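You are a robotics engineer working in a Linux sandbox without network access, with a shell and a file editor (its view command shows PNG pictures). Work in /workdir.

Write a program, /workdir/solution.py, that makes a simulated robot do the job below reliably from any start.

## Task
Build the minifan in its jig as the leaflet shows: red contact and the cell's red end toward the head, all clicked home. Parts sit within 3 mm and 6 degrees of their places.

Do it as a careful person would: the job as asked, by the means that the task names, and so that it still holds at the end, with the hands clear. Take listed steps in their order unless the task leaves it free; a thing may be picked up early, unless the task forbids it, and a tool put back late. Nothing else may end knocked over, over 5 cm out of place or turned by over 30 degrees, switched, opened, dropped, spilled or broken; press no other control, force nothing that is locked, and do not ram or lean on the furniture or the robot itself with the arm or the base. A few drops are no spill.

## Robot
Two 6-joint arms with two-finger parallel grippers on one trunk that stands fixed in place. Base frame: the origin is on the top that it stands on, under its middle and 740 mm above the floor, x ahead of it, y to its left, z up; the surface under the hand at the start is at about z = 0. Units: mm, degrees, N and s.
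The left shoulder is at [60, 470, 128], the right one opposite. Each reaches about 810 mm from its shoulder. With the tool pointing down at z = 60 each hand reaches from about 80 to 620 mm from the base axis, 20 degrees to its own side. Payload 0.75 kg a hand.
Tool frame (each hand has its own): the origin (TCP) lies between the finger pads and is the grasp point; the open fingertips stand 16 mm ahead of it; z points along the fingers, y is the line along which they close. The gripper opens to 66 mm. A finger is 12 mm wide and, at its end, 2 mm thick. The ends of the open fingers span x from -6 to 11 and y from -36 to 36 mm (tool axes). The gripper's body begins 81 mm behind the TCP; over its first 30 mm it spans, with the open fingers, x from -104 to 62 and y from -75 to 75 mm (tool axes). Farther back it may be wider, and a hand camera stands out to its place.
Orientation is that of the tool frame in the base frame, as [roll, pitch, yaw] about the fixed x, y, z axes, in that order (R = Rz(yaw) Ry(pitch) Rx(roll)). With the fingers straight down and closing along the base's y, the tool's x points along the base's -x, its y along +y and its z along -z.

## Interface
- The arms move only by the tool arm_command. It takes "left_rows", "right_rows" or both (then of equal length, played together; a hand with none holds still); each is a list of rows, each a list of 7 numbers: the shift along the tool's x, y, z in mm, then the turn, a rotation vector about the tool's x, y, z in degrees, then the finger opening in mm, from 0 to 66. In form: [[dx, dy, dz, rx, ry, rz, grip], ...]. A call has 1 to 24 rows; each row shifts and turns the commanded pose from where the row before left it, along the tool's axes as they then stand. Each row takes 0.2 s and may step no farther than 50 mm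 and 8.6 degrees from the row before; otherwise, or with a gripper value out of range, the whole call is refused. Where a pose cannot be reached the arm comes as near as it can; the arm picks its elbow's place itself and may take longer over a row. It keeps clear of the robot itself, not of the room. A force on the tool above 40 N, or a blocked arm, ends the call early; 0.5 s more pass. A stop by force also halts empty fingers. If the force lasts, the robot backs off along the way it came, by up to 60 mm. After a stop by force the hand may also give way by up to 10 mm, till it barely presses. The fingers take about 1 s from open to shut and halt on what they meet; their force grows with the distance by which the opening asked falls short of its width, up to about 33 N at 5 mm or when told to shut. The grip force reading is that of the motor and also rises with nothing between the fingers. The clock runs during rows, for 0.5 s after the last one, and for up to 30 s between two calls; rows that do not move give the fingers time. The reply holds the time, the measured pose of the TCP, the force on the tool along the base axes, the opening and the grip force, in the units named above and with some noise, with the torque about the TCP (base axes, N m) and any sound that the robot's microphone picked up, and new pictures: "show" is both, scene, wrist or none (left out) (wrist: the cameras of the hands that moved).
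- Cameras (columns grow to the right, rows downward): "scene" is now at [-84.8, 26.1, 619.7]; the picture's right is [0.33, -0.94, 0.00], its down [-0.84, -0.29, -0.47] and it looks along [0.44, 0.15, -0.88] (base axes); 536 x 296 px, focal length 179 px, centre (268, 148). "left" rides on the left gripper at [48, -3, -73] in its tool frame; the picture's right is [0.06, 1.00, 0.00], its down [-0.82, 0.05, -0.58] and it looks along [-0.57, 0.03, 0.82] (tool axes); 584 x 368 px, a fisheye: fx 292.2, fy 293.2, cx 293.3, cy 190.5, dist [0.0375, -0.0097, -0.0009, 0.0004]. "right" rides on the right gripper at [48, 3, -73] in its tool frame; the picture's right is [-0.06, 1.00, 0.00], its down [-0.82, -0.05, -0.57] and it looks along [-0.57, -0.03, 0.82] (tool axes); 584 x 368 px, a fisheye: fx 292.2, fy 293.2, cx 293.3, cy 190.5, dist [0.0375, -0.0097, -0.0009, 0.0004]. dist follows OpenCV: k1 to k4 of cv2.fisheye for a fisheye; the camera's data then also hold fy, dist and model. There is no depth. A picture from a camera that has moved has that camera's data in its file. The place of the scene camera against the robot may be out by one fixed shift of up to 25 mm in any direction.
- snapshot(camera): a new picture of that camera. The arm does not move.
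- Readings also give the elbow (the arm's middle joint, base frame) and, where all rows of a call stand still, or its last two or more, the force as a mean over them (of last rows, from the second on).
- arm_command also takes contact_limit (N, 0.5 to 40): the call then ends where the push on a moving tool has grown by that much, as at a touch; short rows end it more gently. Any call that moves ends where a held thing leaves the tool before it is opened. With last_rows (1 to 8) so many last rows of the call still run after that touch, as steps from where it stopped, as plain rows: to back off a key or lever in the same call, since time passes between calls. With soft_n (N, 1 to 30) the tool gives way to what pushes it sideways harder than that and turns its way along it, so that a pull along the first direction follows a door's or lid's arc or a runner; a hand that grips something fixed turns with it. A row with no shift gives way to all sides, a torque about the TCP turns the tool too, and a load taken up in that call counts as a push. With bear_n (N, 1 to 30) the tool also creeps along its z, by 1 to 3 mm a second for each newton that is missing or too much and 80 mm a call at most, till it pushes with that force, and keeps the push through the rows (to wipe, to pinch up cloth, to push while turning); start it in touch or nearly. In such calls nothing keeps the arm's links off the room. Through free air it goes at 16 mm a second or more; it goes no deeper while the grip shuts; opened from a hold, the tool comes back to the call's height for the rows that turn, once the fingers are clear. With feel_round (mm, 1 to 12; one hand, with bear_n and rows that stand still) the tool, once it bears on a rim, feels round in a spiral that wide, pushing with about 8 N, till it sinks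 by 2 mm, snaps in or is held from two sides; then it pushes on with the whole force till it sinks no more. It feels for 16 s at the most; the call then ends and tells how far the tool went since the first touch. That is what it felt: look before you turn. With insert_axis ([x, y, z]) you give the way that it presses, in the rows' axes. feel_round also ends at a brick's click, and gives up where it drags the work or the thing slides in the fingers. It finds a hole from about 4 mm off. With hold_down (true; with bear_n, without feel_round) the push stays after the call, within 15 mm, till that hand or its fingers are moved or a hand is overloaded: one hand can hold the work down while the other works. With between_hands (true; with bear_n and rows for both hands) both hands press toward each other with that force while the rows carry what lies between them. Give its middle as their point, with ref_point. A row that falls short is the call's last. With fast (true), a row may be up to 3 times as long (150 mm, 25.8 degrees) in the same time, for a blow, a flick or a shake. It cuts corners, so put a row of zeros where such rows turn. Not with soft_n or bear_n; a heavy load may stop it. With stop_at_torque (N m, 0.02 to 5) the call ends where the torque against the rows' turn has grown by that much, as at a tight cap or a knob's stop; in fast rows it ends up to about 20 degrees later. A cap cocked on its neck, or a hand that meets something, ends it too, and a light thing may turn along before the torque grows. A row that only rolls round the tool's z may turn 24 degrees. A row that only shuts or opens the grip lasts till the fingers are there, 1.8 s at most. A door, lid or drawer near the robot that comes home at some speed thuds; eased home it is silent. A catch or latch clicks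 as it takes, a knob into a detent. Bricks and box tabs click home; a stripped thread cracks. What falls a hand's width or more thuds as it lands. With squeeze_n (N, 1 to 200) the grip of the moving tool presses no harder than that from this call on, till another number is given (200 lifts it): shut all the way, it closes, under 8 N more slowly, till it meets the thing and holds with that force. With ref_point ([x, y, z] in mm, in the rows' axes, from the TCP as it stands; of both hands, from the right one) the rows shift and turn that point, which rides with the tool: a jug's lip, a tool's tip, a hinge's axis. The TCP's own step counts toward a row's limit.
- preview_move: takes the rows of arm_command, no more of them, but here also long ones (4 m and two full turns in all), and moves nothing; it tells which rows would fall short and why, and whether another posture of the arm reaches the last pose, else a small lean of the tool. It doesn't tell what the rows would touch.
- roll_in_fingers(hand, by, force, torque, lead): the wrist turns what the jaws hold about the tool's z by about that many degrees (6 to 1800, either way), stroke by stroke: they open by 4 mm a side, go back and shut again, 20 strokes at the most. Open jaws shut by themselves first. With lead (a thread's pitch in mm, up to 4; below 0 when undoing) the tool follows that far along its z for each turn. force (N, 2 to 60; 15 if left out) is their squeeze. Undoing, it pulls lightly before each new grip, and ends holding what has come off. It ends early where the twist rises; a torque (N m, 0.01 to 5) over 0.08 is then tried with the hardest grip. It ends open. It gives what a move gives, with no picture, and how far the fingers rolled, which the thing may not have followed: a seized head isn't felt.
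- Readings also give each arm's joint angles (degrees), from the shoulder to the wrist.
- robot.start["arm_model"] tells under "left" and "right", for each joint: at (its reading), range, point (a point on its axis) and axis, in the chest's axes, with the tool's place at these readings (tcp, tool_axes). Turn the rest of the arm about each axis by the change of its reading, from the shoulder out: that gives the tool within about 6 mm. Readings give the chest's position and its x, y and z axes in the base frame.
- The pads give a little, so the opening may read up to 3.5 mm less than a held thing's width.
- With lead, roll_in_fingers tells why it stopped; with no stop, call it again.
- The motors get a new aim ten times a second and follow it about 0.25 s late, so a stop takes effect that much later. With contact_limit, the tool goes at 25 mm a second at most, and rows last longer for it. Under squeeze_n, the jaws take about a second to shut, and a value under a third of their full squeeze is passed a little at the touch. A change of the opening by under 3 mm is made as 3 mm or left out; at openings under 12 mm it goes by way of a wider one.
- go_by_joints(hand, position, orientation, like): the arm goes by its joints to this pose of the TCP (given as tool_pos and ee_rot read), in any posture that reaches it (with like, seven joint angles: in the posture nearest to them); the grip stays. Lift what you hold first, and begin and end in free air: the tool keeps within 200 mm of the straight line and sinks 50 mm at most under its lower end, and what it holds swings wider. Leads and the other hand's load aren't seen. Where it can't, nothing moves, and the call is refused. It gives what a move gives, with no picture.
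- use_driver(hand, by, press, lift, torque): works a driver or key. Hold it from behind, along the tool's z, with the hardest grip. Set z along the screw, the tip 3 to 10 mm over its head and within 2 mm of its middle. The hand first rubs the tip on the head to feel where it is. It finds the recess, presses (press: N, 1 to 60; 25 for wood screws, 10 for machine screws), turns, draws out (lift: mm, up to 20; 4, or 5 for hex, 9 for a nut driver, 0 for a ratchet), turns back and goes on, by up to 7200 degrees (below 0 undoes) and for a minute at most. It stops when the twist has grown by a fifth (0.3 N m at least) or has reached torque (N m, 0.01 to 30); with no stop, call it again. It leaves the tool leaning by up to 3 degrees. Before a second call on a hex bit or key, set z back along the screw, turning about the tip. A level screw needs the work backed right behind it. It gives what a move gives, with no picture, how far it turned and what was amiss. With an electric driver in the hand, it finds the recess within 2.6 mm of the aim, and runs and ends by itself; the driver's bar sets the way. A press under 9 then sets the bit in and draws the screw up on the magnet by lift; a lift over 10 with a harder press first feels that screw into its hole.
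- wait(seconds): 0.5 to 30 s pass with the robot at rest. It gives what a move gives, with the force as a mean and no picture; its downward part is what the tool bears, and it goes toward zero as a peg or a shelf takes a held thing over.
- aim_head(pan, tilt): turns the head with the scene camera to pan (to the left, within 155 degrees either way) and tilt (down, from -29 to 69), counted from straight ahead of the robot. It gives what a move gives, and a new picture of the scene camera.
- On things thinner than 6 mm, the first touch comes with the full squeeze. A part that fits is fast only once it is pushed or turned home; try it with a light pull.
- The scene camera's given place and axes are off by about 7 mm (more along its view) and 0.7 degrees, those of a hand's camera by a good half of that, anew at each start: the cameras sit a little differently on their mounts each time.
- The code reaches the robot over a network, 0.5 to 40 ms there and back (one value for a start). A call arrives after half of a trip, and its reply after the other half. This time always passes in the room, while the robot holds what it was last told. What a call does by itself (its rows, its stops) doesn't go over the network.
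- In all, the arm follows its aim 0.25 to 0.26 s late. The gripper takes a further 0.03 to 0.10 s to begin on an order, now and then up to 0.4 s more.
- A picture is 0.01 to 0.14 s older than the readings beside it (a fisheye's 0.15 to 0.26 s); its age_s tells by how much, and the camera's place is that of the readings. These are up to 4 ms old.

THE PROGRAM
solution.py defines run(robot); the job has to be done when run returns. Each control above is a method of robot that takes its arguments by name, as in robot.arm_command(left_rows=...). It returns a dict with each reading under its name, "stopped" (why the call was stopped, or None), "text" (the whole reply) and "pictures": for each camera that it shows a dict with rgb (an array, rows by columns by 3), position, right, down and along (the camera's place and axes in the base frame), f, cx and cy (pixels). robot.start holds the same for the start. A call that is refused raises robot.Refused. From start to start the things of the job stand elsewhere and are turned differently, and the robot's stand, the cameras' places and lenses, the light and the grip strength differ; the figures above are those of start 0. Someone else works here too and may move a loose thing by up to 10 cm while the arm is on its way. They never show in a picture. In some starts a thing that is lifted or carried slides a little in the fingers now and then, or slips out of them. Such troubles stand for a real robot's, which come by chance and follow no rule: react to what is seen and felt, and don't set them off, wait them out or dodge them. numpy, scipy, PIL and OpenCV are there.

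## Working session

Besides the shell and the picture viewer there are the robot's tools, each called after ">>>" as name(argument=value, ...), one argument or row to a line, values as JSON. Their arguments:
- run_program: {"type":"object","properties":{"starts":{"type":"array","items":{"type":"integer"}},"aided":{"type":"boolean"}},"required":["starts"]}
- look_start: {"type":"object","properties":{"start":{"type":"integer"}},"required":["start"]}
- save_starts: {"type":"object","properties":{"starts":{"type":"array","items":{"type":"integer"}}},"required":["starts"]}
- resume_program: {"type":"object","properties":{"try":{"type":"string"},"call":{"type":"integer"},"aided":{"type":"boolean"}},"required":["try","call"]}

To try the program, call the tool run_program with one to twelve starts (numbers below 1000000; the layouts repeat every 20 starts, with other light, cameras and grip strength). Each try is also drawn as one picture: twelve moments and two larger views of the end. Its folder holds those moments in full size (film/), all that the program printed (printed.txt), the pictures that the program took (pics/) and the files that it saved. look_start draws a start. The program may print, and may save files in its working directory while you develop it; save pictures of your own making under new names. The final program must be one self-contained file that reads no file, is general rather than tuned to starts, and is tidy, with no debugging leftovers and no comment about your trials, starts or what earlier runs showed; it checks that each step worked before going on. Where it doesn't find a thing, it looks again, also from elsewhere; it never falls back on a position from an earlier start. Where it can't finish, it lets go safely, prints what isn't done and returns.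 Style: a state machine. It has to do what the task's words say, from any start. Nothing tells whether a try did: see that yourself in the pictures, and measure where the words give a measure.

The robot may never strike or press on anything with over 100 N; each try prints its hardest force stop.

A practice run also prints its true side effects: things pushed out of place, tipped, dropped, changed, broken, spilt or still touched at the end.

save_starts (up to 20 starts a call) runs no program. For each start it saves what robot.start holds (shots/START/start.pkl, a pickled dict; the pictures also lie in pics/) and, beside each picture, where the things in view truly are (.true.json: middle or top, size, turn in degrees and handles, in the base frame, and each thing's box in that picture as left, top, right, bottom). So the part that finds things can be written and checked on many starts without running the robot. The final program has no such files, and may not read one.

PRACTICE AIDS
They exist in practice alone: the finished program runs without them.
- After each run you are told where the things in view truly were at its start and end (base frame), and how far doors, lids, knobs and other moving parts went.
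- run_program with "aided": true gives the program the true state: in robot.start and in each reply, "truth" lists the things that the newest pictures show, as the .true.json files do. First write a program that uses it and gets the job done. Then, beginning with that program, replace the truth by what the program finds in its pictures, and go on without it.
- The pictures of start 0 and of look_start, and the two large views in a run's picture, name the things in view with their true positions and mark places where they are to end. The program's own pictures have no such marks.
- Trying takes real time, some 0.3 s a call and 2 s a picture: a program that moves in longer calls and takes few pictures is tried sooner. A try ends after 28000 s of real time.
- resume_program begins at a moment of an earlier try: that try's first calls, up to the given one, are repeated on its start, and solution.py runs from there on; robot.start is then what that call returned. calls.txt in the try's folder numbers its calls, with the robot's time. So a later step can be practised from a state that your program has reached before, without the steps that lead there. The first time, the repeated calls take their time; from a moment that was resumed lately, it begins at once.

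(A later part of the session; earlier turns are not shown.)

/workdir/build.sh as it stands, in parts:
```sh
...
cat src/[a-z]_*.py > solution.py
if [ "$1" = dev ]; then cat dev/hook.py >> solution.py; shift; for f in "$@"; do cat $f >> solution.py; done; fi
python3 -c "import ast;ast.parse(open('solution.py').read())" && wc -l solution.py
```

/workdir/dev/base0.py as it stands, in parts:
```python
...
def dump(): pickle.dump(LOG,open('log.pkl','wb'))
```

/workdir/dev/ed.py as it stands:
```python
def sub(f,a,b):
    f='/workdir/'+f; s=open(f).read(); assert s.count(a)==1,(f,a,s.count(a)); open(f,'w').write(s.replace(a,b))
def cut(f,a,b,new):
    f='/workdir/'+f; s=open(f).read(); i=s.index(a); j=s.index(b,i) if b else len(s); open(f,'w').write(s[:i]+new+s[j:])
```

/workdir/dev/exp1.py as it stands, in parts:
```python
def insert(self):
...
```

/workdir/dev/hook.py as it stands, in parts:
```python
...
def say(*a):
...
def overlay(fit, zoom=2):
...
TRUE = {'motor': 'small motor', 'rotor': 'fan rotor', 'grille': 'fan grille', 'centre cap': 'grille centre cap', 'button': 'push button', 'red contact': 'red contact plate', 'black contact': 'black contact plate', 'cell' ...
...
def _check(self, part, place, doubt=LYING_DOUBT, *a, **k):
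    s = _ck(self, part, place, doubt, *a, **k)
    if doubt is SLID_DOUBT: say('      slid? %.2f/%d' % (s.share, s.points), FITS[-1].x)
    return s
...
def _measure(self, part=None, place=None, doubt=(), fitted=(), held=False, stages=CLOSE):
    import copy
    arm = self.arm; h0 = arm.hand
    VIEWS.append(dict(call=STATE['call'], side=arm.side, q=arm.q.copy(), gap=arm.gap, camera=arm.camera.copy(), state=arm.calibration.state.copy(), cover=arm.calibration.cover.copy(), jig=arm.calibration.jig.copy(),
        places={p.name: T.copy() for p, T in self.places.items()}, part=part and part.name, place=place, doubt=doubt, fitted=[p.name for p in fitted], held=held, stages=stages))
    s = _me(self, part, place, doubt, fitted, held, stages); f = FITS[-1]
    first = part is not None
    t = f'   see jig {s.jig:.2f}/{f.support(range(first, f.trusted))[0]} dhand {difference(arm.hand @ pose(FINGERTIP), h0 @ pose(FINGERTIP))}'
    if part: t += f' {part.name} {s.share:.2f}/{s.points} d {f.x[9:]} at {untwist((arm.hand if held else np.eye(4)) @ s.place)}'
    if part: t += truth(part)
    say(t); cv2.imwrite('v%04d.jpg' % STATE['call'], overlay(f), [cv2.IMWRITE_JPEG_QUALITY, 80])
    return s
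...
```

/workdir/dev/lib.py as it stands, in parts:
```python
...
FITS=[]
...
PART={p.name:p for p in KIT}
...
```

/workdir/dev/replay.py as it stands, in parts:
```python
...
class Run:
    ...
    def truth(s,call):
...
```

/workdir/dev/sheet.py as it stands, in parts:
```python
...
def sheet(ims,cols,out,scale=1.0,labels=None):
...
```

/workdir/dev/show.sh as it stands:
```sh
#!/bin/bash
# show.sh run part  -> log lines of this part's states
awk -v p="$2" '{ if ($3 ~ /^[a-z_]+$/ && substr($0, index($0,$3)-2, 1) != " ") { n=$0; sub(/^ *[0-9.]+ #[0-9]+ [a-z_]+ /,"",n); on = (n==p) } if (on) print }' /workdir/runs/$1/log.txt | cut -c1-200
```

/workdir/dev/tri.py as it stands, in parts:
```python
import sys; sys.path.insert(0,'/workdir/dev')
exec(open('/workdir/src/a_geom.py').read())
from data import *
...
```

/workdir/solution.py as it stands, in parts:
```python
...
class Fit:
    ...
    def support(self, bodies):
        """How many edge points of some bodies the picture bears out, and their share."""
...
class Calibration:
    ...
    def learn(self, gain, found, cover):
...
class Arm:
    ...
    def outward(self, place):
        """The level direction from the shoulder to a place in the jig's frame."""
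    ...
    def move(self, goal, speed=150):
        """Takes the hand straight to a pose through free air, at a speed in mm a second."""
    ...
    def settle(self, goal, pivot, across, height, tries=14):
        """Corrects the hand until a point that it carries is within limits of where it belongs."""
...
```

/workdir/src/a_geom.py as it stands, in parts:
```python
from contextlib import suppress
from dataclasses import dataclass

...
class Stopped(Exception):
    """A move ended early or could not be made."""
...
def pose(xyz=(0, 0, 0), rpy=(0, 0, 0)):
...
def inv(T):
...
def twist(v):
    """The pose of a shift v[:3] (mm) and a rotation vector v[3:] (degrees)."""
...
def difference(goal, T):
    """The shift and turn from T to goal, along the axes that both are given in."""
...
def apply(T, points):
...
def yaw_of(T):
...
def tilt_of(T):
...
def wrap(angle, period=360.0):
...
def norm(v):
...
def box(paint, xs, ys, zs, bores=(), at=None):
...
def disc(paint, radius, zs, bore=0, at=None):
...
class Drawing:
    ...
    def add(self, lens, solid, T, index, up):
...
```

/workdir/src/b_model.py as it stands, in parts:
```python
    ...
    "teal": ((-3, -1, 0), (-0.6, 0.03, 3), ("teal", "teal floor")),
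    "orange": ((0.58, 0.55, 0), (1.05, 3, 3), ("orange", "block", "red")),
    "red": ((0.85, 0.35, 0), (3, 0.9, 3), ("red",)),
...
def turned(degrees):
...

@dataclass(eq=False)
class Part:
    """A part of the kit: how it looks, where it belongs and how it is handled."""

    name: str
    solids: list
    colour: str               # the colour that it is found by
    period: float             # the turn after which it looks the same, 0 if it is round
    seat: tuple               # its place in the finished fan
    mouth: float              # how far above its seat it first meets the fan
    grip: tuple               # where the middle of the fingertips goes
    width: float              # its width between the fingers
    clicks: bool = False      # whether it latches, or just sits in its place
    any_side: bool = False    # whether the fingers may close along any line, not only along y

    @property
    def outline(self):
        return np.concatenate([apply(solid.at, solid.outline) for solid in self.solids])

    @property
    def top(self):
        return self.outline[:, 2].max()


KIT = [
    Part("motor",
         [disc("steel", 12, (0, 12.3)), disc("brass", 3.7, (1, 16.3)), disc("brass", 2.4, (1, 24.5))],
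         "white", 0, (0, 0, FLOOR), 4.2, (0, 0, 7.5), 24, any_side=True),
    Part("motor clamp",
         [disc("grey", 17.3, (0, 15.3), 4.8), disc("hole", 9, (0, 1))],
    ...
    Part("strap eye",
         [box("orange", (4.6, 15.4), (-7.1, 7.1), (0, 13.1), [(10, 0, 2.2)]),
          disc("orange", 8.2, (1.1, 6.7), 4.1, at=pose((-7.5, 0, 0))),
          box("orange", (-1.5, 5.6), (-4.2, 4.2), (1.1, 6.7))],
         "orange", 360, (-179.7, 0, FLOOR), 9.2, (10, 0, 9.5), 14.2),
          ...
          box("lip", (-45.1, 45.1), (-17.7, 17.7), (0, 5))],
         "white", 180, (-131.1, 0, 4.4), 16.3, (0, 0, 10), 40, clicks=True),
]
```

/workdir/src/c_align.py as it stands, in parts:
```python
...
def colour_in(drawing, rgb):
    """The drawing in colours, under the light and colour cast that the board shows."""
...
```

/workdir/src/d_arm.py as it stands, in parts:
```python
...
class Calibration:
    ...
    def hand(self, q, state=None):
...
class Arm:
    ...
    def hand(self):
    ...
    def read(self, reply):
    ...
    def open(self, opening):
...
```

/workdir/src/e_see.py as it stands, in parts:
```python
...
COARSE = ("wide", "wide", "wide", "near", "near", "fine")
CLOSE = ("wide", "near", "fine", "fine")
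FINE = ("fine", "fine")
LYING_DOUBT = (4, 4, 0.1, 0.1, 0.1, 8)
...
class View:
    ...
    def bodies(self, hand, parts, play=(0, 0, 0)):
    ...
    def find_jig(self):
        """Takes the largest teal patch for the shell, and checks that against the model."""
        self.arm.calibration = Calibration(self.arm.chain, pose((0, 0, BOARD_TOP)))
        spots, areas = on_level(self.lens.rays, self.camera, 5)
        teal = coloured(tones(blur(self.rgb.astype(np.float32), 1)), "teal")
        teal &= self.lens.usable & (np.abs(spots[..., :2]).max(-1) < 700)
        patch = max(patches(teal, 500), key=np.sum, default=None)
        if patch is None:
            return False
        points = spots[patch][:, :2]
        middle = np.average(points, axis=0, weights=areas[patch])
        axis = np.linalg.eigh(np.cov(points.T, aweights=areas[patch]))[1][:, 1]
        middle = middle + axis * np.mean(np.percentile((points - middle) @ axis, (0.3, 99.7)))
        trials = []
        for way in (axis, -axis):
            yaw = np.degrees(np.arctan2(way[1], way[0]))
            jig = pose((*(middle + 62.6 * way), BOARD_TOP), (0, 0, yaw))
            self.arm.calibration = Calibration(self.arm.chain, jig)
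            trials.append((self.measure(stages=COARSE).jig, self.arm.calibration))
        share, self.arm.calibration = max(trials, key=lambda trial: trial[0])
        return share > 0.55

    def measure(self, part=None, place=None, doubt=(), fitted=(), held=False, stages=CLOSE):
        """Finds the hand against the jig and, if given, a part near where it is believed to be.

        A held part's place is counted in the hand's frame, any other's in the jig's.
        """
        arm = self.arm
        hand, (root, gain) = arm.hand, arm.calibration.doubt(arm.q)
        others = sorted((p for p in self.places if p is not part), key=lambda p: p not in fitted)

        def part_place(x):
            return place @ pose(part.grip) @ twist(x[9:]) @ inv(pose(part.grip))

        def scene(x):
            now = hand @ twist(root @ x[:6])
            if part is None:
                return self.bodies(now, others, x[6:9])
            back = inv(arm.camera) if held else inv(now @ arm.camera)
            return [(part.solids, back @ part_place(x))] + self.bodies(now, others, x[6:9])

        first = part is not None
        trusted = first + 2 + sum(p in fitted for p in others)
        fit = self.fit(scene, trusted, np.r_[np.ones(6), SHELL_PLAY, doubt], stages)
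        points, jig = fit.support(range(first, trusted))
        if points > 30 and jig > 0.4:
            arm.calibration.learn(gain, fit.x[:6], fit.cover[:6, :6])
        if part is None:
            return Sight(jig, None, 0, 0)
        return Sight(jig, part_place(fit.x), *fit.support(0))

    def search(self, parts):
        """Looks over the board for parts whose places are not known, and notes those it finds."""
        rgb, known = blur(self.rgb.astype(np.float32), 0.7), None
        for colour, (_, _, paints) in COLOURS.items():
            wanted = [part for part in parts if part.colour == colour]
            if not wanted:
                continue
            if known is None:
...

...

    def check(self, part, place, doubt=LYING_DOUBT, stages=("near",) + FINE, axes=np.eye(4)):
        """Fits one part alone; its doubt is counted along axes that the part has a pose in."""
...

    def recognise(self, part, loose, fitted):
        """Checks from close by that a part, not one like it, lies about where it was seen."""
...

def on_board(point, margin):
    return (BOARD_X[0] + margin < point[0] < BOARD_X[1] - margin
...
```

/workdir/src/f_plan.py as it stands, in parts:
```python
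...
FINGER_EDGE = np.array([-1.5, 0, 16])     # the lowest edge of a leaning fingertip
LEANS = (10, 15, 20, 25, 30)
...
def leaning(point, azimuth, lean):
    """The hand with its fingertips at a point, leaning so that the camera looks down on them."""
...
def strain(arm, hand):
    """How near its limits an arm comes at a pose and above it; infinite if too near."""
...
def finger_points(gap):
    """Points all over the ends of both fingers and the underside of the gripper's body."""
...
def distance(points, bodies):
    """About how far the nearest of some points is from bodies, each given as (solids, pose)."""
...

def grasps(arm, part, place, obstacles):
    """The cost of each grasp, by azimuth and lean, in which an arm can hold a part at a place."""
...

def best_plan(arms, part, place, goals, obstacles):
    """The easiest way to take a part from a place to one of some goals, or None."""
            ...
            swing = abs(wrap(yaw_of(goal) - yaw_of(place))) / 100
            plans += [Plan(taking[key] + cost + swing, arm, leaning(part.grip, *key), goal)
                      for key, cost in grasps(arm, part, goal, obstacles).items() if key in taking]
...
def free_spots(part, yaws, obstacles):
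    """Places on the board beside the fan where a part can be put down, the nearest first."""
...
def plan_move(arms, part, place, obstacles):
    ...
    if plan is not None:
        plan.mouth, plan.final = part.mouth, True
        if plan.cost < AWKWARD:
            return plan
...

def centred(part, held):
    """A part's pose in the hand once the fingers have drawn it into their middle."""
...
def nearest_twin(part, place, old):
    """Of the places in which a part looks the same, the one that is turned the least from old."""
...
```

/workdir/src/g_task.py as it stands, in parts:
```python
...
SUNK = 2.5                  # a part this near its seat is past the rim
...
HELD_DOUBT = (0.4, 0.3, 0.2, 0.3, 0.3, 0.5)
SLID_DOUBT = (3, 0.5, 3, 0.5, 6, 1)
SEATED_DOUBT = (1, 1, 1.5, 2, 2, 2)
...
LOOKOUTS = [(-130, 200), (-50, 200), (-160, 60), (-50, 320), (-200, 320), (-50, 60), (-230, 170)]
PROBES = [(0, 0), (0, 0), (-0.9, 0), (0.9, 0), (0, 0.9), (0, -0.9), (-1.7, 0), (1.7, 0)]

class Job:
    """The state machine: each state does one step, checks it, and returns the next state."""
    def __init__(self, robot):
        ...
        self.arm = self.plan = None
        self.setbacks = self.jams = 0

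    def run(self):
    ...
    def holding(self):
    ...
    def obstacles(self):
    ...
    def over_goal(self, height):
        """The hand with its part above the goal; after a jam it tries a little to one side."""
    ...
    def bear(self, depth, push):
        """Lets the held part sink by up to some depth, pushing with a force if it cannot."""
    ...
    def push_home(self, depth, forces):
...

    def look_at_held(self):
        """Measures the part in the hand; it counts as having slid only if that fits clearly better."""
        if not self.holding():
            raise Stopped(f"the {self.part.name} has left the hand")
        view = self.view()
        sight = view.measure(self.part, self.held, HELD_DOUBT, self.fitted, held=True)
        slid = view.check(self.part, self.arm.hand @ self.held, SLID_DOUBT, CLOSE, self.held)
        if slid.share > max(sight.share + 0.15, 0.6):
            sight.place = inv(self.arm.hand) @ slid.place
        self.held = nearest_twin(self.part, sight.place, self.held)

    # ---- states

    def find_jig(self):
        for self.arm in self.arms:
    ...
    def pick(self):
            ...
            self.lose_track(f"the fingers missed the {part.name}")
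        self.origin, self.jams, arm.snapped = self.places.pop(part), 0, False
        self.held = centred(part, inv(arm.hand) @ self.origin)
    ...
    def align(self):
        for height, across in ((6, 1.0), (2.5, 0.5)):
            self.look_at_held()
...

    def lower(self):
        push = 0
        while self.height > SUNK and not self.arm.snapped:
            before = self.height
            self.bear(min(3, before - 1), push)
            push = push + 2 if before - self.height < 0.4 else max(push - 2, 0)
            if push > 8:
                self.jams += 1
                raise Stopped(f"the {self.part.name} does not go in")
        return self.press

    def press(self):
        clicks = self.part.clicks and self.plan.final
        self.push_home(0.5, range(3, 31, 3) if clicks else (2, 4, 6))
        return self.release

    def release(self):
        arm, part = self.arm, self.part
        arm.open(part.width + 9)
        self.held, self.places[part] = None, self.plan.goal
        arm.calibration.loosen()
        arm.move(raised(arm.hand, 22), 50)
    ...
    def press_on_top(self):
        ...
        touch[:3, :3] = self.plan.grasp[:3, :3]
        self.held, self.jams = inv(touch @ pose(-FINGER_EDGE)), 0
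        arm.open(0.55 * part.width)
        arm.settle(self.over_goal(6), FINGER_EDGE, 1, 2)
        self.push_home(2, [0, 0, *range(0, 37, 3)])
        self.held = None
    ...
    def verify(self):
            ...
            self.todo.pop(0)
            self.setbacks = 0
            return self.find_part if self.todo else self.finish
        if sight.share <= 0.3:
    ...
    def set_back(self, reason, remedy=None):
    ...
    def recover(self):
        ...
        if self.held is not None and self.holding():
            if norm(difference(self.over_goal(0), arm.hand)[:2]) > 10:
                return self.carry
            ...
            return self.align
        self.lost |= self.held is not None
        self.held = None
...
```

```bash
cd /workdir; cat > dev/bias.py <<'EOF'
import re,glob,sys,numpy as np,collections
np.set_printoptions(linewidth=200,suppress=True,precision=2)
D=collections.defaultdict(list); S=collections.defaultdict(list); E=collections.defaultdict(list)
for f in sorted(sum([glob.glob('/workdir/runs/'+a+'_*/log.txt') for a in sys.argv[1:]],[])):
    st=''; L=open(f).read().split('\n'); first=set(); last=None
    for i,l in enumerate(L):
        m=re.match(r'\s*[\d.]+ #\d+ ([a-z_]+) (.*)',l)
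        if m:
            st=m.group(1)
            if st=='release' and last is not None: E[m.group(2)].append(last)
        m=re.search(r'bear .* off \[([^\]]*)\]',l)
        if m: last=np.array(m.group(1).split(),float)
        m=re.search(r'#(\d+).*\] ([a-z ]+) ([\d.]+)/(\d+) d .* at \[([^\]]*)\] TRUE \[([^\]]*)\] z(-?\d+) yaw(-?\d+) tilt(\d+)',l)
        if m and st=='align':
            at=np.array(m.group(5).split(),float); tr=np.array(m.group(6).split()+[m.group(7)],float)
            D[m.group(2)].append(np.r_[tr-at[:3],float(m.group(3))]); s=re.search(r'slid\? ([\d.]+)/\d+ \[([^\]]*)\]',L[i+1])
            if s and m.group(2) not in first: first.add(m.group(2)); S[m.group(2)].append(np.array(s.group(2).split(),float)[[0,2,4]])
mad=lambda a:1.48*np.median(np.abs(a-np.median(a,0)),0)
for k in D: print(k.ljust(14),'true-est',np.mean(D[k],0),'slid',np.median(S[k],0) if S[k] else '','sd',mad(np.array(S[k])) if S[k] else '','end',np.median(E[k],0)[:3],mad(np.array(E[k]))[:3])
EOF
python3 dev/bias.py 015
```

```text
motor          true-est [ 0.19 -0.08  0.13  0.74] slid [ 0.47 -1.62 -2.38] sd [0.31 0.57 1.86] end [ 0.05  0.2  -0.33] [0.64 0.53 0.41]
motor clamp    true-est [-0.17 -0.03  0.08  0.72] slid [0.   0.66 0.6 ] sd [0.64 0.78 1.67] end [-0.15  0.3  -0.13] [0.24 0.46 0.29]
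rotor          true-est [ 0.21 -2.34 -1.35  0.84] slid [ 0.08  0.07 -0.07] sd [0.13 0.33 0.42] end [-0.24  0.34 -0.48] [0.4  0.65 0.5 ]
grille         true-est [ 0.25 -0.15 -0.51  0.72] slid [-0.04 -0.04  0.03] sd [0.13 0.14 0.1 ] end [-0.14  0.43 -0.44] [0.44 0.23 0.53]
centre cap     true-est [0.05 0.39 0.72 0.99] slid [-0.42  1.15 -1.59] sd [0.69 0.23 3.09] end [-0.14 -0.07 -1.49] [0.24 0.28 0.27]
circuit board  true-est [0.01 0.09 0.35 0.45] slid [-0.23  0.3   1.98] sd [0.34 0.23 1.75] end [-0.19  0.21 -0.83] [0.61 0.43 0.22]
button         true-est [-0.13  0.08  0.3   0.82] slid [-0.73  1.11 -1.  ] sd [1.37 1.35 1.56] end [-0.44  0.3  -0.58] [0.84 0.63 0.64]
switch cover   true-est [ 0.03  0.35 -0.19  0.87] slid [ 0.15  0.32 -0.8 ] sd [0.58 0.17 1.45] end [-0.14 -0.01 -0.71] [0.49 0.28 1.08]
red contact    true-est [-0.09  0.29  0.4   0.96] slid [ 0.    0.67 -1.46] sd [0.61 1.25 0.68] end [-0.43  0.29 -0.9 ] [0.36 0.24 0.16]
black contact  true-est [-0.13  0.44  0.38  0.91] slid [-0.37  0.21 -2.87] sd [0.64 1.04 1.96] end [ 0.11  0.23 -0.74] [0.26 0.21 0.19]
cell           true-est [-0.06  0.42  0.    0.77] slid [ 0.38 -0.76  1.14] sd [0.23 0.66 0.73] end [-0.29  0.06 -0.88] [0.7  0.77 0.41]
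strap eye      true-est [-0.43  0.17  0.61  0.96] slid [-0.89  1.65 -0.92] sd [0.27 0.87 1.11] end [-0.21 -0.08 -0.92] [0.31 0.56 0.39]
battery lid    true-est [-0.45  0.27 -0.47  0.98] slid [-0.55  0.49  1.06] sd [0.41 0.29 0.46] end [ 0.08 -0.33 -0.76] [0.36 0.18 0.23]
```

```bash
cd /workdir; cat > dev/desc.py <<'EOF'
import re,glob,sys,numpy as np
part=sys.argv[2]
for f in sorted(glob.glob('/workdir/runs/'+sys.argv[1]+'_*/log.txt')):
    cur='';row=[]
    for l in open(f):
        m=re.match(r'\s*[\d.]+ #\d+ ([a-z_]+) (.*)',l)
        if m:
            if row and m.group(1)!='press': print(f[18:25],' '.join(row),m.group(1)); row=[]
            cur=m.group(2)
        m=re.search(r'bear [\d.]+ (\d+) off \[([^\]]*)\] F \[([^\]]*)\]',l)
        if m and cur==part:
            o=np.array(m.group(2).split(),float); F=np.array(m.group(3).split(),float)
            if o[2]>1 and (not row or abs(o[2]-z)>.6 or F[2]>8): row.append('%.0f(%.1f,%.1f)%s'%(o[2],o[0],o[1],'!'*int(max(F[2],0)//4))); z=o[2]
EOF
python3 dev/desc.py 015 "battery lid" | cut -c1-260
```

```text
start20 12(-0.8,-1.3) 10(-0.2,-0.4) 9(-0.2,-0.2) 2(-0.8,-1.1) release
start22 14(0.5,-0.8) 13(0.4,0.1) 11(0.7,0.2) 8(0.1,-0.5) 7(0.2,-0.1) 6(0.1,-0.0) 5(0.0,-0.0) 4(0.1,0.3) 2(0.4,0.4) release
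start25 17(0.2,-0.2) 16(0.2,-0.4) 11(-0.5,-1.0) 7(-0.8,-0.9) 2(-0.7,-1.1) release
start27 16(0.3,-0.5) 11(0.0,-0.6) 9(0.2,-0.1) 5(-0.2,-0.5) 3(-0.0,0.0) release
start30 16(0.2,-0.2) 14(0.3,0.3) 14(1.1,-0.2)! 12(0.5,-0.4)! 10(0.7,-0.1)! 9(0.5,0.3)! 9(0.3,1.0)!! recover
start30 17(-0.3,0.4) 14(0.8,0.1) 13(0.3,0.7) 10(0.2,-0.1) 6(0.3,-0.1) 3(-0.8,0.5)! 3(0.2,1.4)!! 3(-0.1,1.1)!! 3(-0.2,1.0)!! recover
start30 13(-1.2,-0.5) 8(-0.7,0.6) 5(-0.7,0.6) 3(-0.1,0.9)!! 3(-0.1,0.4)!! 3(-0.1,0.7)!! 3(-0.0,0.7)!! 3(-0.0,0.8)!!! recover
start30 12(0.2,-0.6) 10(0.7,-0.0) 7(0.5,0.2) 3(0.7,0.3) release
start31 16(-0.6,0.5) 13(-0.3,1.1) 10(-0.5,0.4) 7(-0.8,-0.1) 4(-0.5,0.4) 1(-0.5,0.0) release
start32 19(-0.0,0.2) 16(-0.2,-0.3) 11(0.5,-0.1) 9(0.4,0.2) 7(0.8,-0.1) 4(-0.1,-0.3) 3(-0.1,-0.2) 2(0.0,-0.3) release
start34 17(0.8,1.1) 15(0.7,0.8) 13(0.8,0.6) 12(0.6,0.5) 9(0.5,1.1) 7(0.2,0.2) 4(0.4,0.4) 2(0.8,0.2) release
start35 19(0.7,0.8) 10(-0.2,-0.6) 5(0.8,-1.1) 1(0.6,-0.6) release
start36 12(0.1,-0.8) 8(0.2,-0.8) 4(-0.1,-1.2) 3(-0.2,-0.8) 2(-0.1,-0.5) release
start37 13(0.1,0.4) 11(0.6,0.2) 9(0.7,0.6) 7(1.0,0.9) 5(0.8,1.0) 4(0.9,0.6)! 4(1.1,0.7)!! 4(1.3,0.6)!! 3(1.2,0.5)!! 3(1.2,0.4)!!! recover
start38 17(0.4,0.2) 16(0.3,0.6) 13(-0.6,-0.4) 10(0.3,-0.2) 7(0.2,-0.6) 5(0.1,-0.3) release
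```

```bash
cd /workdir/dev; cat > t15.py <<'EOF'
from replay import *
import sys,collections,glob
TRUE = {'motor': 'small motor', 'rotor': 'fan rotor', 'grille': 'fan grille', 'centre cap': 'grille centre cap', 'button': 'push button', 'red contact': 'red contact plate', 'black contact': 'black contact plate', 'cell': 'battery cell'}
out=[]
for d in sorted(glob.glob('/workdir/runs/'+sys.argv[1]+'_*'))[int(sys.argv[2])::2]:
    R=Run(d.split('/')[-1]); prev=None; n=0
    for v in R.views:
        if v['held'] and not prev['held']: nominal=v['place']; n=0
        prev=v
        if v['held']:
            n+=1
            view,_=R.view(v); part=PART[v['part']]
            s=view.measure(part,nominal,v['doubt'],[PART[k] for k in v['fitted']],True,v['stages'])
            T=R.truth(v['call']).get(TRUE.get(part.name,part.name))
            if not T: continue
            P=view.arm.hand@nominal
            tz=T['centre'][2]-21-apply(P,(0,0,(part.top)/2))[2]
            axes=pose(rpy=(0,0,yaw_of(inv(view.arm.hand@pose(rpy=(180,0,0)))@P)))
            s2=view.check(part,P,(0.5,0.4,3,0.3,4,0.7),CLOSE,axes); f=FITS[-1]
            out.append((d[-2:],v['call'],part.name,n,tz,T['tilt'],tilt_of(P),f.x.copy(),np.sqrt(np.diag(f.cover)),s.share,s2.share))
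pickle.dump(out,open('/tmp/t15_%s.pkl'%sys.argv[2],'wb'))
EOF
export OMP_NUM_THREADS=1 OPENBLAS_NUM_THREADS=1; python3 t15.py 015 0 & python3 t15.py 015 1; wait; cat > t15b.py <<'EOF'
import pickle,numpy as np
o=sum([pickle.load(open('/tmp/t15_%d.pkl'%k,'rb')) for k in (0,1)],[])
names=list(dict.fromkeys(r[2] for r in o))
for n in names:
    R=sorted([r for r in o if r[2]==n and r[3]==2],key=lambda r:r[0]); print(n,'sd z %.2f pitch %.2f'%(np.median([r[8][2] for r in R]),np.median([r[8][4] for r in R])))
    print('  true z',' '.join('%5.1f'%r[4] for r in R)); print('  est  z',' '.join('%5.1f'%r[7][2] for r in R));  print('  pitch ',' '.join('%5.1f'%r[7][4] for r in R))
EOF
python3 t15b.py
```

```text
motor sd z 1.14 pitch 1.24
  true z   1.3   0.3   1.4  -0.0   0.1   0.6   0.5   0.2  -0.2   1.9   0.1   0.3
  est  z   0.3   1.3  -1.0   0.4   0.7   3.3   4.1   2.7   0.7   1.3   3.7   1.9
  pitch    1.2   2.0   0.7   1.8  -1.6   4.9   5.9   4.1   1.2   1.7   6.2   1.4
motor clamp sd z 0.59 pitch 1.97
  true z  -0.1   0.3  -0.3   0.1   0.1   0.7   0.6   0.3  -0.2   0.6  -0.1  -0.2
  est  z  -1.1  -0.3  -0.1  -0.2   0.4   1.7   1.1  -0.7  -0.8  -0.5   0.3  -0.8
  pitch   -0.8   0.6  -0.0   0.1  -0.8   1.3   2.6  -0.4  -2.1   2.8  -2.0  -1.9
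rotor sd z 0.30 pitch 0.56
  true z  -0.5  -0.9  -1.0  -1.0  -0.5  -1.2  -1.0  -0.0  -0.5  -1.1  -0.9  -1.2
  est  z   0.1   0.2   0.0   0.4  -0.1  -0.0  -0.1   0.5   0.4  -0.1   0.1  -0.2
  pitch   -0.5   0.6   0.4   0.6   0.9   0.3   0.4   0.1  -0.5   1.6   0.3   0.1
grille sd z 0.10 pitch 0.19
  true z  -0.5   0.1  -0.1   0.5   0.5   0.0  -0.2   0.0   0.3  -0.0   0.2   0.1
  est  z   0.1   0.1  -0.1   0.2   0.1   0.2  -0.0  -0.2   0.1  -0.2   0.1  -0.1
  pitch   -0.1  -0.0   0.0   0.1   0.1  -0.2  -0.1  -0.1  -0.1  -0.2  -0.3  -0.0
centre cap sd z 0.63 pitch 2.54
  true z   1.0   1.0   1.7   1.0   1.3   1.3   1.5   0.5   0.6   1.8   1.0   0.4
  est  z  -0.9  -1.3  -0.8  -1.4  -0.8  -1.2  -1.0  -1.5  -1.1  -0.9  -1.4  -0.9
  pitch   -0.6   1.1  -0.1  -0.9   3.1   6.2   2.0  -0.5  -0.7   0.0  -0.7  -0.5
circuit board sd z 1.27 pitch 1.63
  true z   0.3   0.4   1.2   0.4   1.2   0.5   0.6   0.6   0.4   1.0   0.5   1.1
  est  z   0.1  -0.3  -0.1   0.6   0.5  -0.8  -0.5  -0.1   0.4  -0.3  -0.1  -0.5
  pitch   -3.1  -2.0  -1.7  -4.0  -1.7  -1.0  -0.5  -3.8  -1.2  -1.7  -0.4  -1.0
button sd z 1.55 pitch 3.44
  true z   1.2   0.1   0.4   0.7   0.4   0.2   0.5  -0.2  -1.8   0.5   0.6   0.9
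  est  z  -1.1  -1.7  -0.8  -0.1  -2.4  -1.0  -0.8  -0.5  -2.9  -1.3  -0.4  -1.5
  pitch    0.7   1.2  -1.1   0.6   0.4   0.5  -0.7  -0.2   0.9   0.5   1.6   0.3
switch cover sd z 0.38 pitch 1.42
  true z  -0.3  -0.3   1.3  -1.4   0.3  -0.9   0.5  -0.6   1.0  -0.6   1.0  -1.1   0.0  -0.4   0.7  -1.0   0.3   0.1   0.3  -0.3  -0.3
  est  z  -0.3  -0.2   1.0  -0.3   0.1  -0.4  -0.5  -0.3  -0.0  -0.0   0.2  -0.3  -0.3  -0.1   0.2  -0.4   0.7   0.0  -0.4  -0.0  -0.1
  pitch   -0.9  -0.7  -0.9  -0.1  -0.8   0.3  -0.7   0.5  -0.8   1.0  -0.2   1.0  -0.5  -0.1  -0.9   0.5  -0.4  -1.8  -1.6  -0.1  -1.0
red contact sd z 2.07 pitch 3.26
  true z   1.0  -2.7   0.7   0.7   1.2   0.7   0.8   0.8   1.3   0.9   0.8   0.8
  est  z   0.4  -2.1  -0.7  -1.8   0.2  -0.4  -1.1  -0.3   0.6   0.2  -0.7  -0.2
  pitch    0.6   2.4   2.3   1.9  -0.1   1.6   1.4   2.9   0.9   1.0   0.6   3.1
black contact sd z 2.21 pitch 3.16
  true z   0.2   1.1   0.5   1.2   1.1   0.1   0.6   0.9  -1.4   0.7   0.7   0.5
  est  z  -2.8   0.4  -0.7   0.8   0.2  -0.3  -0.6   0.0  -1.4   1.2   0.7   0.1
  pitch    1.8   2.1   2.6  -0.4   4.3   0.1   2.0   0.9   1.6   1.8   0.6   1.6
cell sd z 0.53 pitch 1.29
  true z  -0.1   0.9  -0.8   0.2  -0.2   0.1   1.4   0.3   0.5   0.8   0.1   0.5   0.8
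  est  z   1.9   2.6  -0.7  -0.6   1.1   2.3   3.0   3.8   1.4   1.7   1.5   1.9   2.2
  pitch   -0.2  -3.8  -0.2  -0.2  -2.6  -3.0  -1.2  -0.0  -3.3  -1.5  -2.2  -0.9  -4.2
strap eye sd z 1.42 pitch 2.01
  true z  -0.2   0.5   0.4   0.8   1.0  -0.0   0.4   0.4   1.9   1.0   0.3   0.5
  est  z  -1.2  -0.3  -1.8  -1.5  -1.0  -1.5  -1.7  -1.5   0.4  -2.3  -2.2  -2.2
  pitch    2.3  -0.3   2.5   1.0   0.1   1.6   0.7  -0.2  -0.5   2.3   2.7   0.9
battery lid sd z 0.23 pitch 0.53
  true z  -0.3  -4.9   0.0  -0.6   0.3  -0.6  -0.1  -0.3  -0.4   0.3  -0.5   0.1
  est  z  -0.7  -4.4  -0.1  -0.3   0.4  -0.8  -0.6  -1.0  -1.0  -0.5  -0.7  -0.6
  pitch   -0.8  -0.4  -0.9  -0.9  -0.6  -1.6  -1.4  -1.8  -1.5  -0.9  -1.0  -1.0
```

```bash
cd /workdir/dev; cat > cmp.py <<'EOF'
# cmp.py half_w half_h zoom run:call ...   real vs model crops round the part
from replay import *
import sys
from sheet import sheet
ims=[];names=[]; W,H,Z=map(int,sys.argv[1:4]); runs={}
for a in sys.argv[4:]:
    run,call=a.split(':'); R=runs.setdefault(run,Run(run)); view,v=R.view(int(call))
    part=PART[v['part']]
    s=view.measure(part,v['place'],v['doubt'],[PART[k] for k in v['fitted']],v['held'],v['stages'])
    d=FITS[-1].drawing
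    m=colour_in(d,view.rgb.astype(np.float32)).astype(np.uint8)
    ys,xs=np.nonzero(d.body==0); cy,cx=max(int(ys.mean()),H),max(int(xs.mean()),W)
    c=lambda i:cv2.resize(i[cy-H:cy+H,cx-W:cx+W,::-1],None,fx=Z,fy=Z,interpolation=cv2.INTER_CUBIC)
    o=overlay(FITS[-1],Z,(cx-W,cy-H,cx+W,cy+H))
    ims.append(np.vstack([c(view.rgb),c(m),o])); names.append('%s %.2f'%(a,s.share))
sheet(ims,len(ims),'/workdir/pics/a.png',1,names)
EOF
export OMP_NUM_THREADS=1 OPENBLAS_NUM_THREADS=1; grep -h -A2 "approach strap" ../runs/015_*/log.txt >/dev/null; for r in 20 22 25 27 30 31 32 35 36 37 38; do ./show.sh 015_start$r "strap eye" | grep -E "see jig|search" | head -2 | sed -E 's/.*(#[0-9]+).*strap eye ([0-9.\/]+) d.*/\1 \2/; s/.*search//' | tr '\n' ' '; echo $r; done; python3 cmp.py 30 30 5 015_start34:522 015_start34:529 015_start34:533 014_start3:508
```

```text
#481 0.87/108  {'strap eye': ([-136.8, -295.0], 0)} 20
#407 0.57/60  {'strap eye': ([-136.0, -295.3], 1)} 22
#499 0.67/85  {'strap eye': ([-136.6, -295.0], 0)} 25
#489 0.82/99  {'strap eye': ([-136.2, -295.4], 0)} 27
#501 0.68/78  {'strap eye': ([-136.7, -295.3], 1)} 30
#479 0.91/109  {'strap eye': ([-136.4, -295.4], 0)} 31
#451 0.88/97  {'strap eye': ([-136.5, -295.4], 0)} 32
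#479 0.73/87  {'strap eye': ([-136.8, -295.1], 0)} 35
#451 0.86/95  {'strap eye': ([-137.2, -294.8], 0)} 36
#419 0.90/99  {'strap eye': ([-136.9, -295.0], 0)} 37
#458 0.89/101  {'strap eye': ([-136.7, -295.1], 0)} 38
```

View /workdir/pics/a.png

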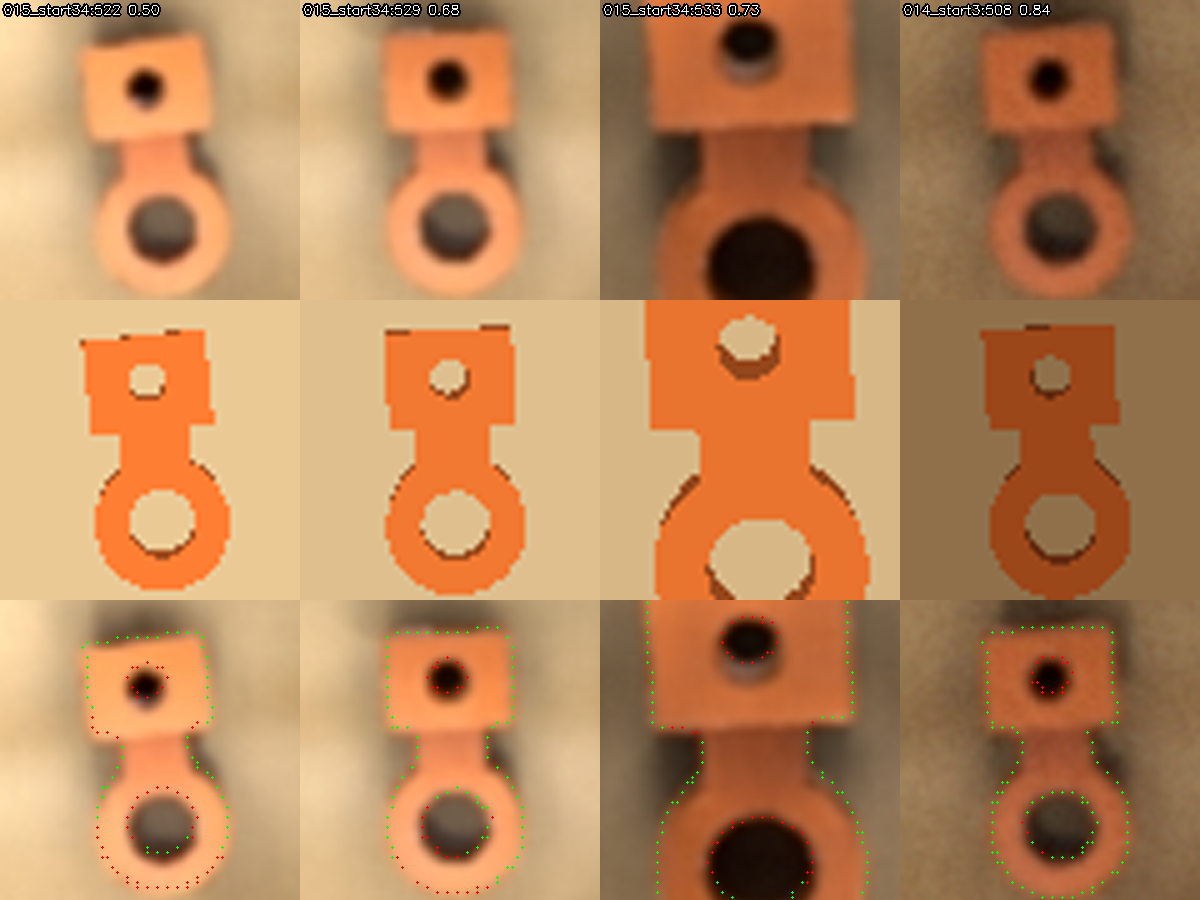

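```bash
cd /workdir/dev; python3 - <<'EOF'
from ed import *
sub('src/b_model.py','''         [box("orange", (4.6, 15.4), (-7.1, 7.1), (0, 13.1), [(10, 0, 2.2)]),
          disc("orange", 8.2, (1.1, 6.7), 4.1, at=pose((-7.5, 0, 0))),
          box("orange", (-1.5, 5.6), (-4.2, 4.2), (1.1, 6.7))],''','''         [box("orange", (4.4, 15.4), (-7.1, 7.1), (0, 13.1), [(10, 0, 2.1)]),
          disc("hole", 3, (0, 1), at=pose((10, 0, 0))),
          disc("orange", 8.2, (1.1, 6.7), 4, at=pose((-7.6, 0, 0))),
          disc("lip", 5, (1.2, 1.3), at=pose((-7.6, 0, 0))),
          box("orange", (-1.5, 5.6), (-4.2, 4.2), (1.1, 6.7))],''')
sub('src/b_model.py','"orange": ((0.58, 0.55, 0)','"orange": ((0.5, 0.5, 0)')
EOF
cat > t11.py <<'EOF'
# offline search test: for every survey / hover view, search for all loose parts and compare with the truth
from replay import *
import collections
TRUE = {'motor': 'small motor', 'rotor': 'fan rotor', 'grille': 'fan grille', 'centre cap': 'grille centre cap', 'button': 'push button', 'red contact': 'red contact plate', 'black contact': 'black contact plate', 'cell': 'battery cell'}
runs=sorted(sum([[d.split('/')[-1] for d in glob.glob('/workdir/runs/'+a+'*')] for a in sys.argv[2:]],[]))[int(sys.argv[1])::2]
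stat=collections.defaultdict(collections.Counter)
for run in runs:
    R=Run(run); Y=[t for l in R.log for t in l[2].get('truth',[]) if t['name']=='minifan jig board'][0]['centre'][1]
    for v in R.views:
        if len(v['stages'])!=6 or (v['part'] is None and v['state'][0]==0): continue
        view,_=R.view(v); fitted=[PART[k] for k in v['fitted']]; T=R.truth(v['call'])
        if v['part']: view.measure(PART[v['part']],v['place'],v['doubt'],fitted,False,v['stages']); todo=[p for p in KIT if p not in fitted and p.colour==PART[v['part']].colour]
        else: view.measure(fitted=fitted,stages=COARSE); todo=[p for p in KIT if p not in fitted]
        for p in todo: view.places.pop(p,None)
        view.search(todo); kind='hover' if v['part'] else 'far'
        for p in todo:
            t=T.get(TRUE.get(p.name,p.name)); c=np.array(t['centre'][:2])-(447,Y) if t else None
            if p in view.places:
                P=view.places[p]; e=norm(P[:2,3]-c) if t else 99; y=abs(wrap(yaw_of(P)-t['yaw']-90,p.period)) if t and p.period>20 else 0
                ok=e<6 and y<15; stat[p.name][kind+('+' if ok else ' WRONG')]+=1
                if not ok: print(run,v['call'],kind,p.name,P[:2,3],round(yaw_of(P)),'true',c)
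            elif p.name==v['part']: stat[p.name]['hover-']+=1
for k,c in stat.items(): print(k.ljust(14),dict(sorted(c.items())))
EOF
export OMP_NUM_THREADS=1 OPENBLAS_NUM_THREADS=1; time (python3 t11.py 0 015 > /tmp/o0 & python3 t11.py 1 015 > /tmp/o1; wait); cat /tmp/o0 /tmp/o1
```

```text
015_start20 11 far circuit board [-171.3   119.76] 180 true [-172.  120.]
015_start35 128 far switch cover [  26.71 -125.1 ] -86 true [  23. -120.]
motor          {'far+': 6, 'hover+': 6}
motor clamp    {'far+': 8, 'hover+': 5, 'hover-': 2}
rotor          {'far+': 8, 'hover+': 6}
grille         {'far+': 7, 'hover+': 6}
centre cap     {'far+': 11, 'hover+': 6}
circuit board  {'far WRONG': 1, 'far+': 10, 'hover+': 6}
button         {'far+': 10, 'hover+': 6}
switch cover   {'far WRONG': 1, 'far+': 6, 'hover+': 11}
red contact    {'far+': 8, 'hover+': 6}
black contact  {'far+': 6, 'hover+': 6}
strap eye      {'far+': 18, 'hover+': 7}
battery lid    {'far+': 22, 'hover+': 6}
cell           {'far+': 7, 'hover+': 7}
015_start27 416 far cell [ -13.77 -305.71] -180 true [  -2. -305.]
015_start31 123 far switch cover [  18.98 -125.57] 89 true [  23. -120.]
motor clamp    {'far+': 9, 'hover+': 6, 'hover-': 1}
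rotor          {'far+': 9, 'hover+': 6}
grille         {'far+': 7, 'hover+': 6}
centre cap     {'far+': 9, 'hover+': 6}
circuit board  {'far+': 10, 'hover+': 6}
button         {'far+': 10, 'hover+': 6}
motor          {'far+': 6, 'hover+': 7}
switch cover   {'far WRONG': 1, 'far+': 6, 'hover+': 10}
red contact    {'far+': 9, 'hover+': 6}
black contact  {'far+': 6, 'hover+': 6}
strap eye      {'far+': 17, 'hover+': 7}
battery lid    {'far+': 20, 'hover+': 6}
cell           {'far WRONG': 1, 'far+': 6, 'hover+': 9}
real	1m57.425s
user	3m48.823s
sys	0m1.097s
```

```bash
cd /workdir/dev; cat > /tmp/e2.py <<'EOF'
import sys; sys.path.insert(0,'/workdir/dev')
from ed import *
sub('src/a_geom.py','from dataclasses import dataclass','from dataclasses import dataclass, replace')
# --- sights
cut('src/e_see.py','@dataclass\nclass Sight','def on_board','''@dataclass
class Sight:
    """A fitted place, how many edge points of the picture bear it out, and their share."""

    place: np.ndarray
    points: int
    share: float
    depth_doubt: float = np.inf


''')
sub('src/e_see.py','''trials.append((self.measure(stages=COARSE).jig, self.arm.calibration))''','''trials.append((self.measure(stages=COARSE).share, self.arm.calibration))''')
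cut('src/e_see.py','        points, jig = fit.support(range(first','    def search','''        points, share = fit.support(range(first, trusted))
        if points > 30 and share > 0.4:
            arm.calibration.learn(gain, fit.x[:6], fit.cover[:6, :6])
        if part is None:
            return Sight(np.eye(4), points, share)
        return Sight(part_place(fit.x), *fit.support(0))

''')
cut('src/e_see.py','    def check(','    def recognise','''    def check(self, part, place, doubt=LYING_DOUBT, stages=("near",) + FINE, heading=0):
        """Fits one part alone; its doubt is counted along its own axes, turned by a heading."""
        back, pivot = inv(self.camera), pose(part.grip) @ turned(heading)
        rest = self.bodies(self.arm.hand, [other for other in self.places if other is not part])

        def moved(x):
            return place @ pivot @ twist(x) @ inv(pivot)

        fit = self.fit(lambda x: [(part.solids, back @ moved(x))] + rest, 1, doubt, stages)
        return Sight(moved(fit.x), *fit.support(0), np.sqrt(fit.cover[2, 2]))

''')
# --- plans
cut('src/f_plan.py','@dataclass\nclass Plan','def grasps','''@dataclass
class Plan:
    """Which hand takes a part, how it holds it, and where it takes it."""

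    cost: float
    arm: Arm
    part: Part
    azimuth: float
    lean: float
    goal: np.ndarray
    final: bool = False     # whether the goal is the part's seat, or a spot on the board

    @property
    def grasp(self):
        return leaning(self.part.grip, self.azimuth, self.lean)

    @property
    def mouth(self):
        """How far above the goal the part may first meet something."""
        return self.part.mouth if self.final else 3

    @property
    def bottom(self):
        """A part that stops this near its goal has arrived, and has only slid in the fingers."""
        return min(self.part.mouth - 2, 4) if self.final else 9


''')
sub('src/f_plan.py','arm, leaning(part.grip, *key), goal)','arm, part, *key, goal)')
sub('src/f_plan.py','''        plan.mouth, plan.final = part.mouth, True
''','''        plan.final = True
''')
sub('src/f_plan.py','''def centred(part, held):''','''def plan_put_down(plan, obstacles):
    """The plan that puts a held part down on the board, or None."""
    key = plan.azimuth, plan.lean
    spots = free_spots(plan.part, [yaw_of(plan.goal)], obstacles)[:16]
    costs = [grasps(plan.arm, plan.part, spot, obstacles, [key]).get(key, np.inf) for spot in spots]
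    if min(costs, default=np.inf) == np.inf:
        return None
    return replace(plan, goal=spots[np.argmin(costs)], final=False)


def centred(part, held):''')
cut('src/f_plan.py','def grasps(','def best_plan','''def grasps(arm, part, place, obstacles, choice=None):
    """The cost of each grasp, by azimuth and lean, in which an arm can hold a part at a place."""
    costs = {}
    for azimuth, lean in choice or product(range(0, 360, 15 if part.any_side else 180), LEANS):
        hand = place @ leaning(part.grip, azimuth, lean)
        if hand[:2, 0] @ arm.outward(place) > -0.3 and (cost := strain(arm, hand)) < np.inf:
            room = distance(apply(hand, finger_points(part.width + 10)), obstacles)
            costs[azimuth, lean] = cost + abs(lean - 15) / 20 + 2 * max(2 - room, 0)
    return costs


''')
sub('src/a_geom.py','from dataclasses import dataclass, replace\n','from dataclasses import dataclass, replace\nfrom itertools import product\n')
# --- job
sub('src/g_task.py','SLID_DOUBT = (3, 0.5, 3, 0.5, 6, 1)','SLID_DOUBT = (0.7, 0.4, 3, 0.3, 4, 0.7)')
cut('src/g_task.py','    def look_at_held','    # ---- states','''    def look_at_held(self):
        """Measures the part in the hand; only a wide part shows how far it has slid or tipped."""
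        part, arm = self.part, self.arm
        if not self.holding():
            raise Stopped(f"the {part.name} has left the hand")
        view = self.view()
        held = view.measure(part, self.held, HELD_DOUBT, self.fitted, held=True).place
        loose = view.check(part, arm.hand @ self.held, SLID_DOUBT, CLOSE, self.plan.azimuth)
        slide = difference(loose.place, arm.hand @ self.held)
        if loose.depth_doubt < 0.45 and (abs(slide[2]) > 1.8 or norm(slide[3:5]) > 3):
            held = inv(arm.hand) @ loose.place
        self.held = nearest_twin(part, held, self.held)

''')
sub('src/g_task.py','((6, 1.0), (2.5, 0.5))','((7, 1.0), (3, 0.5))')
cut('src/g_task.py','    def lower(self)','    def press(self)','''    def lower(self):
        push = 0
        while self.height > SUNK and push <= 8 and not self.arm.snapped:
            before = self.height
            self.bear(min(3, before - 1), push)
            push = push + 2 if before - self.height < 0.4 else max(push - 2, 0)
        if self.arm.snapped or self.height <= max(SUNK, self.plan.bottom):
            return self.press
        self.jams += 1
        return self.set_back(f"the {self.part.name} does not go in", self.back_out)

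    def back_out(self):
        """Lifts a jammed part for another try; every third time it is put down for a new grip."""
        self.arm.move(self.over_goal(self.plan.mouth + 8), 30)
        plan = plan_put_down(self.plan, self.obstacles()) if self.jams % 3 == 0 else None
        if plan is None:
            return self.align
        self.plan = plan
        return self.carry

''')
cut('src/g_task.py','            if norm(difference(self.over_goal(0), arm.hand)','        self.lost |=','''            return self.release if arm.snapped else self.carry
''')
sub('src/g_task.py','''self.origin, self.jams, arm.snapped = self.places.pop(part), 0, False''','''self.origin, arm.snapped = self.places.pop(part), False''')
sub('src/g_task.py','''            self.setbacks = 0
            return''','''            self.setbacks = self.jams = 0
            return''')
sub('src/g_task.py','''        self.held, self.jams = inv(touch @ pose(-FINGER_EDGE)), 0''','''        self.held = inv(touch @ pose(-FINGER_EDGE))''')
sub('src/g_task.py','''        arm.settle(self.over_goal(6), FINGER_EDGE, 1, 2)
        self.push_home(2, [0, 0, *range(0, 37, 3)])''','''        arm.move(self.over_goal(8), 30)
        arm.settle(self.over_goal(8), FINGER_EDGE, 1, 2)
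        self.push_home(2, [0, 0, 0, *range(0, 37, 3)])''')
sub('src/g_task.py','''PROBES = [(0, 0), (0, 0), (-0.9, 0), (0.9, 0), (0, 0.9), (0, -0.9), (-1.7, 0), (1.7, 0)]''','''PROBES = [(0, 0), (0, 0), (-0.8, 0), (0, 0), (0.8, 0), (0, 0.8), (0, -0.8), (-1.5, 0), (1.5, 0)]''')
sub('dev/hook.py',"t = f'   see jig {s.jig:.2f}/","t = f'   see jig {f.support(range(first, f.trusted))[1]:.2f}/")
sub('dev/hook.py',"say('      slid? %.2f/%d' % (s.share, s.points), FITS[-1].x)","say('      slid? %.2f/%d' % (s.share, s.points), FITS[-1].x, '%.2f' % s.depth_doubt)")
sub('src/b_model.py','(-131.1, 0, 4.4), 16.3','(-131.3, 0, 4.4), 16.3')
EOF
python3 /tmp/e2.py; cat > exp3.py <<'EOF'
# force the fallbacks: every part is put down once and regripped; click parts are pressed from the top
DONE=set()
_lower=Job.lower
def lower(self):
    if self.plan.final and self.part not in DONE:
        DONE.add(self.part); self.jams=3
        return self.back_out
    return _lower(self)
Job.lower=lower
def press(self):
    self.push_home(0.5,(2,))
    return self.release
Job.press=press
EOF
cd ..; ./build.sh dev dev/exp3.py; python3 -m pyflakes solution.py 2>/dev/null | head
```

```text
1595 solution.py
```

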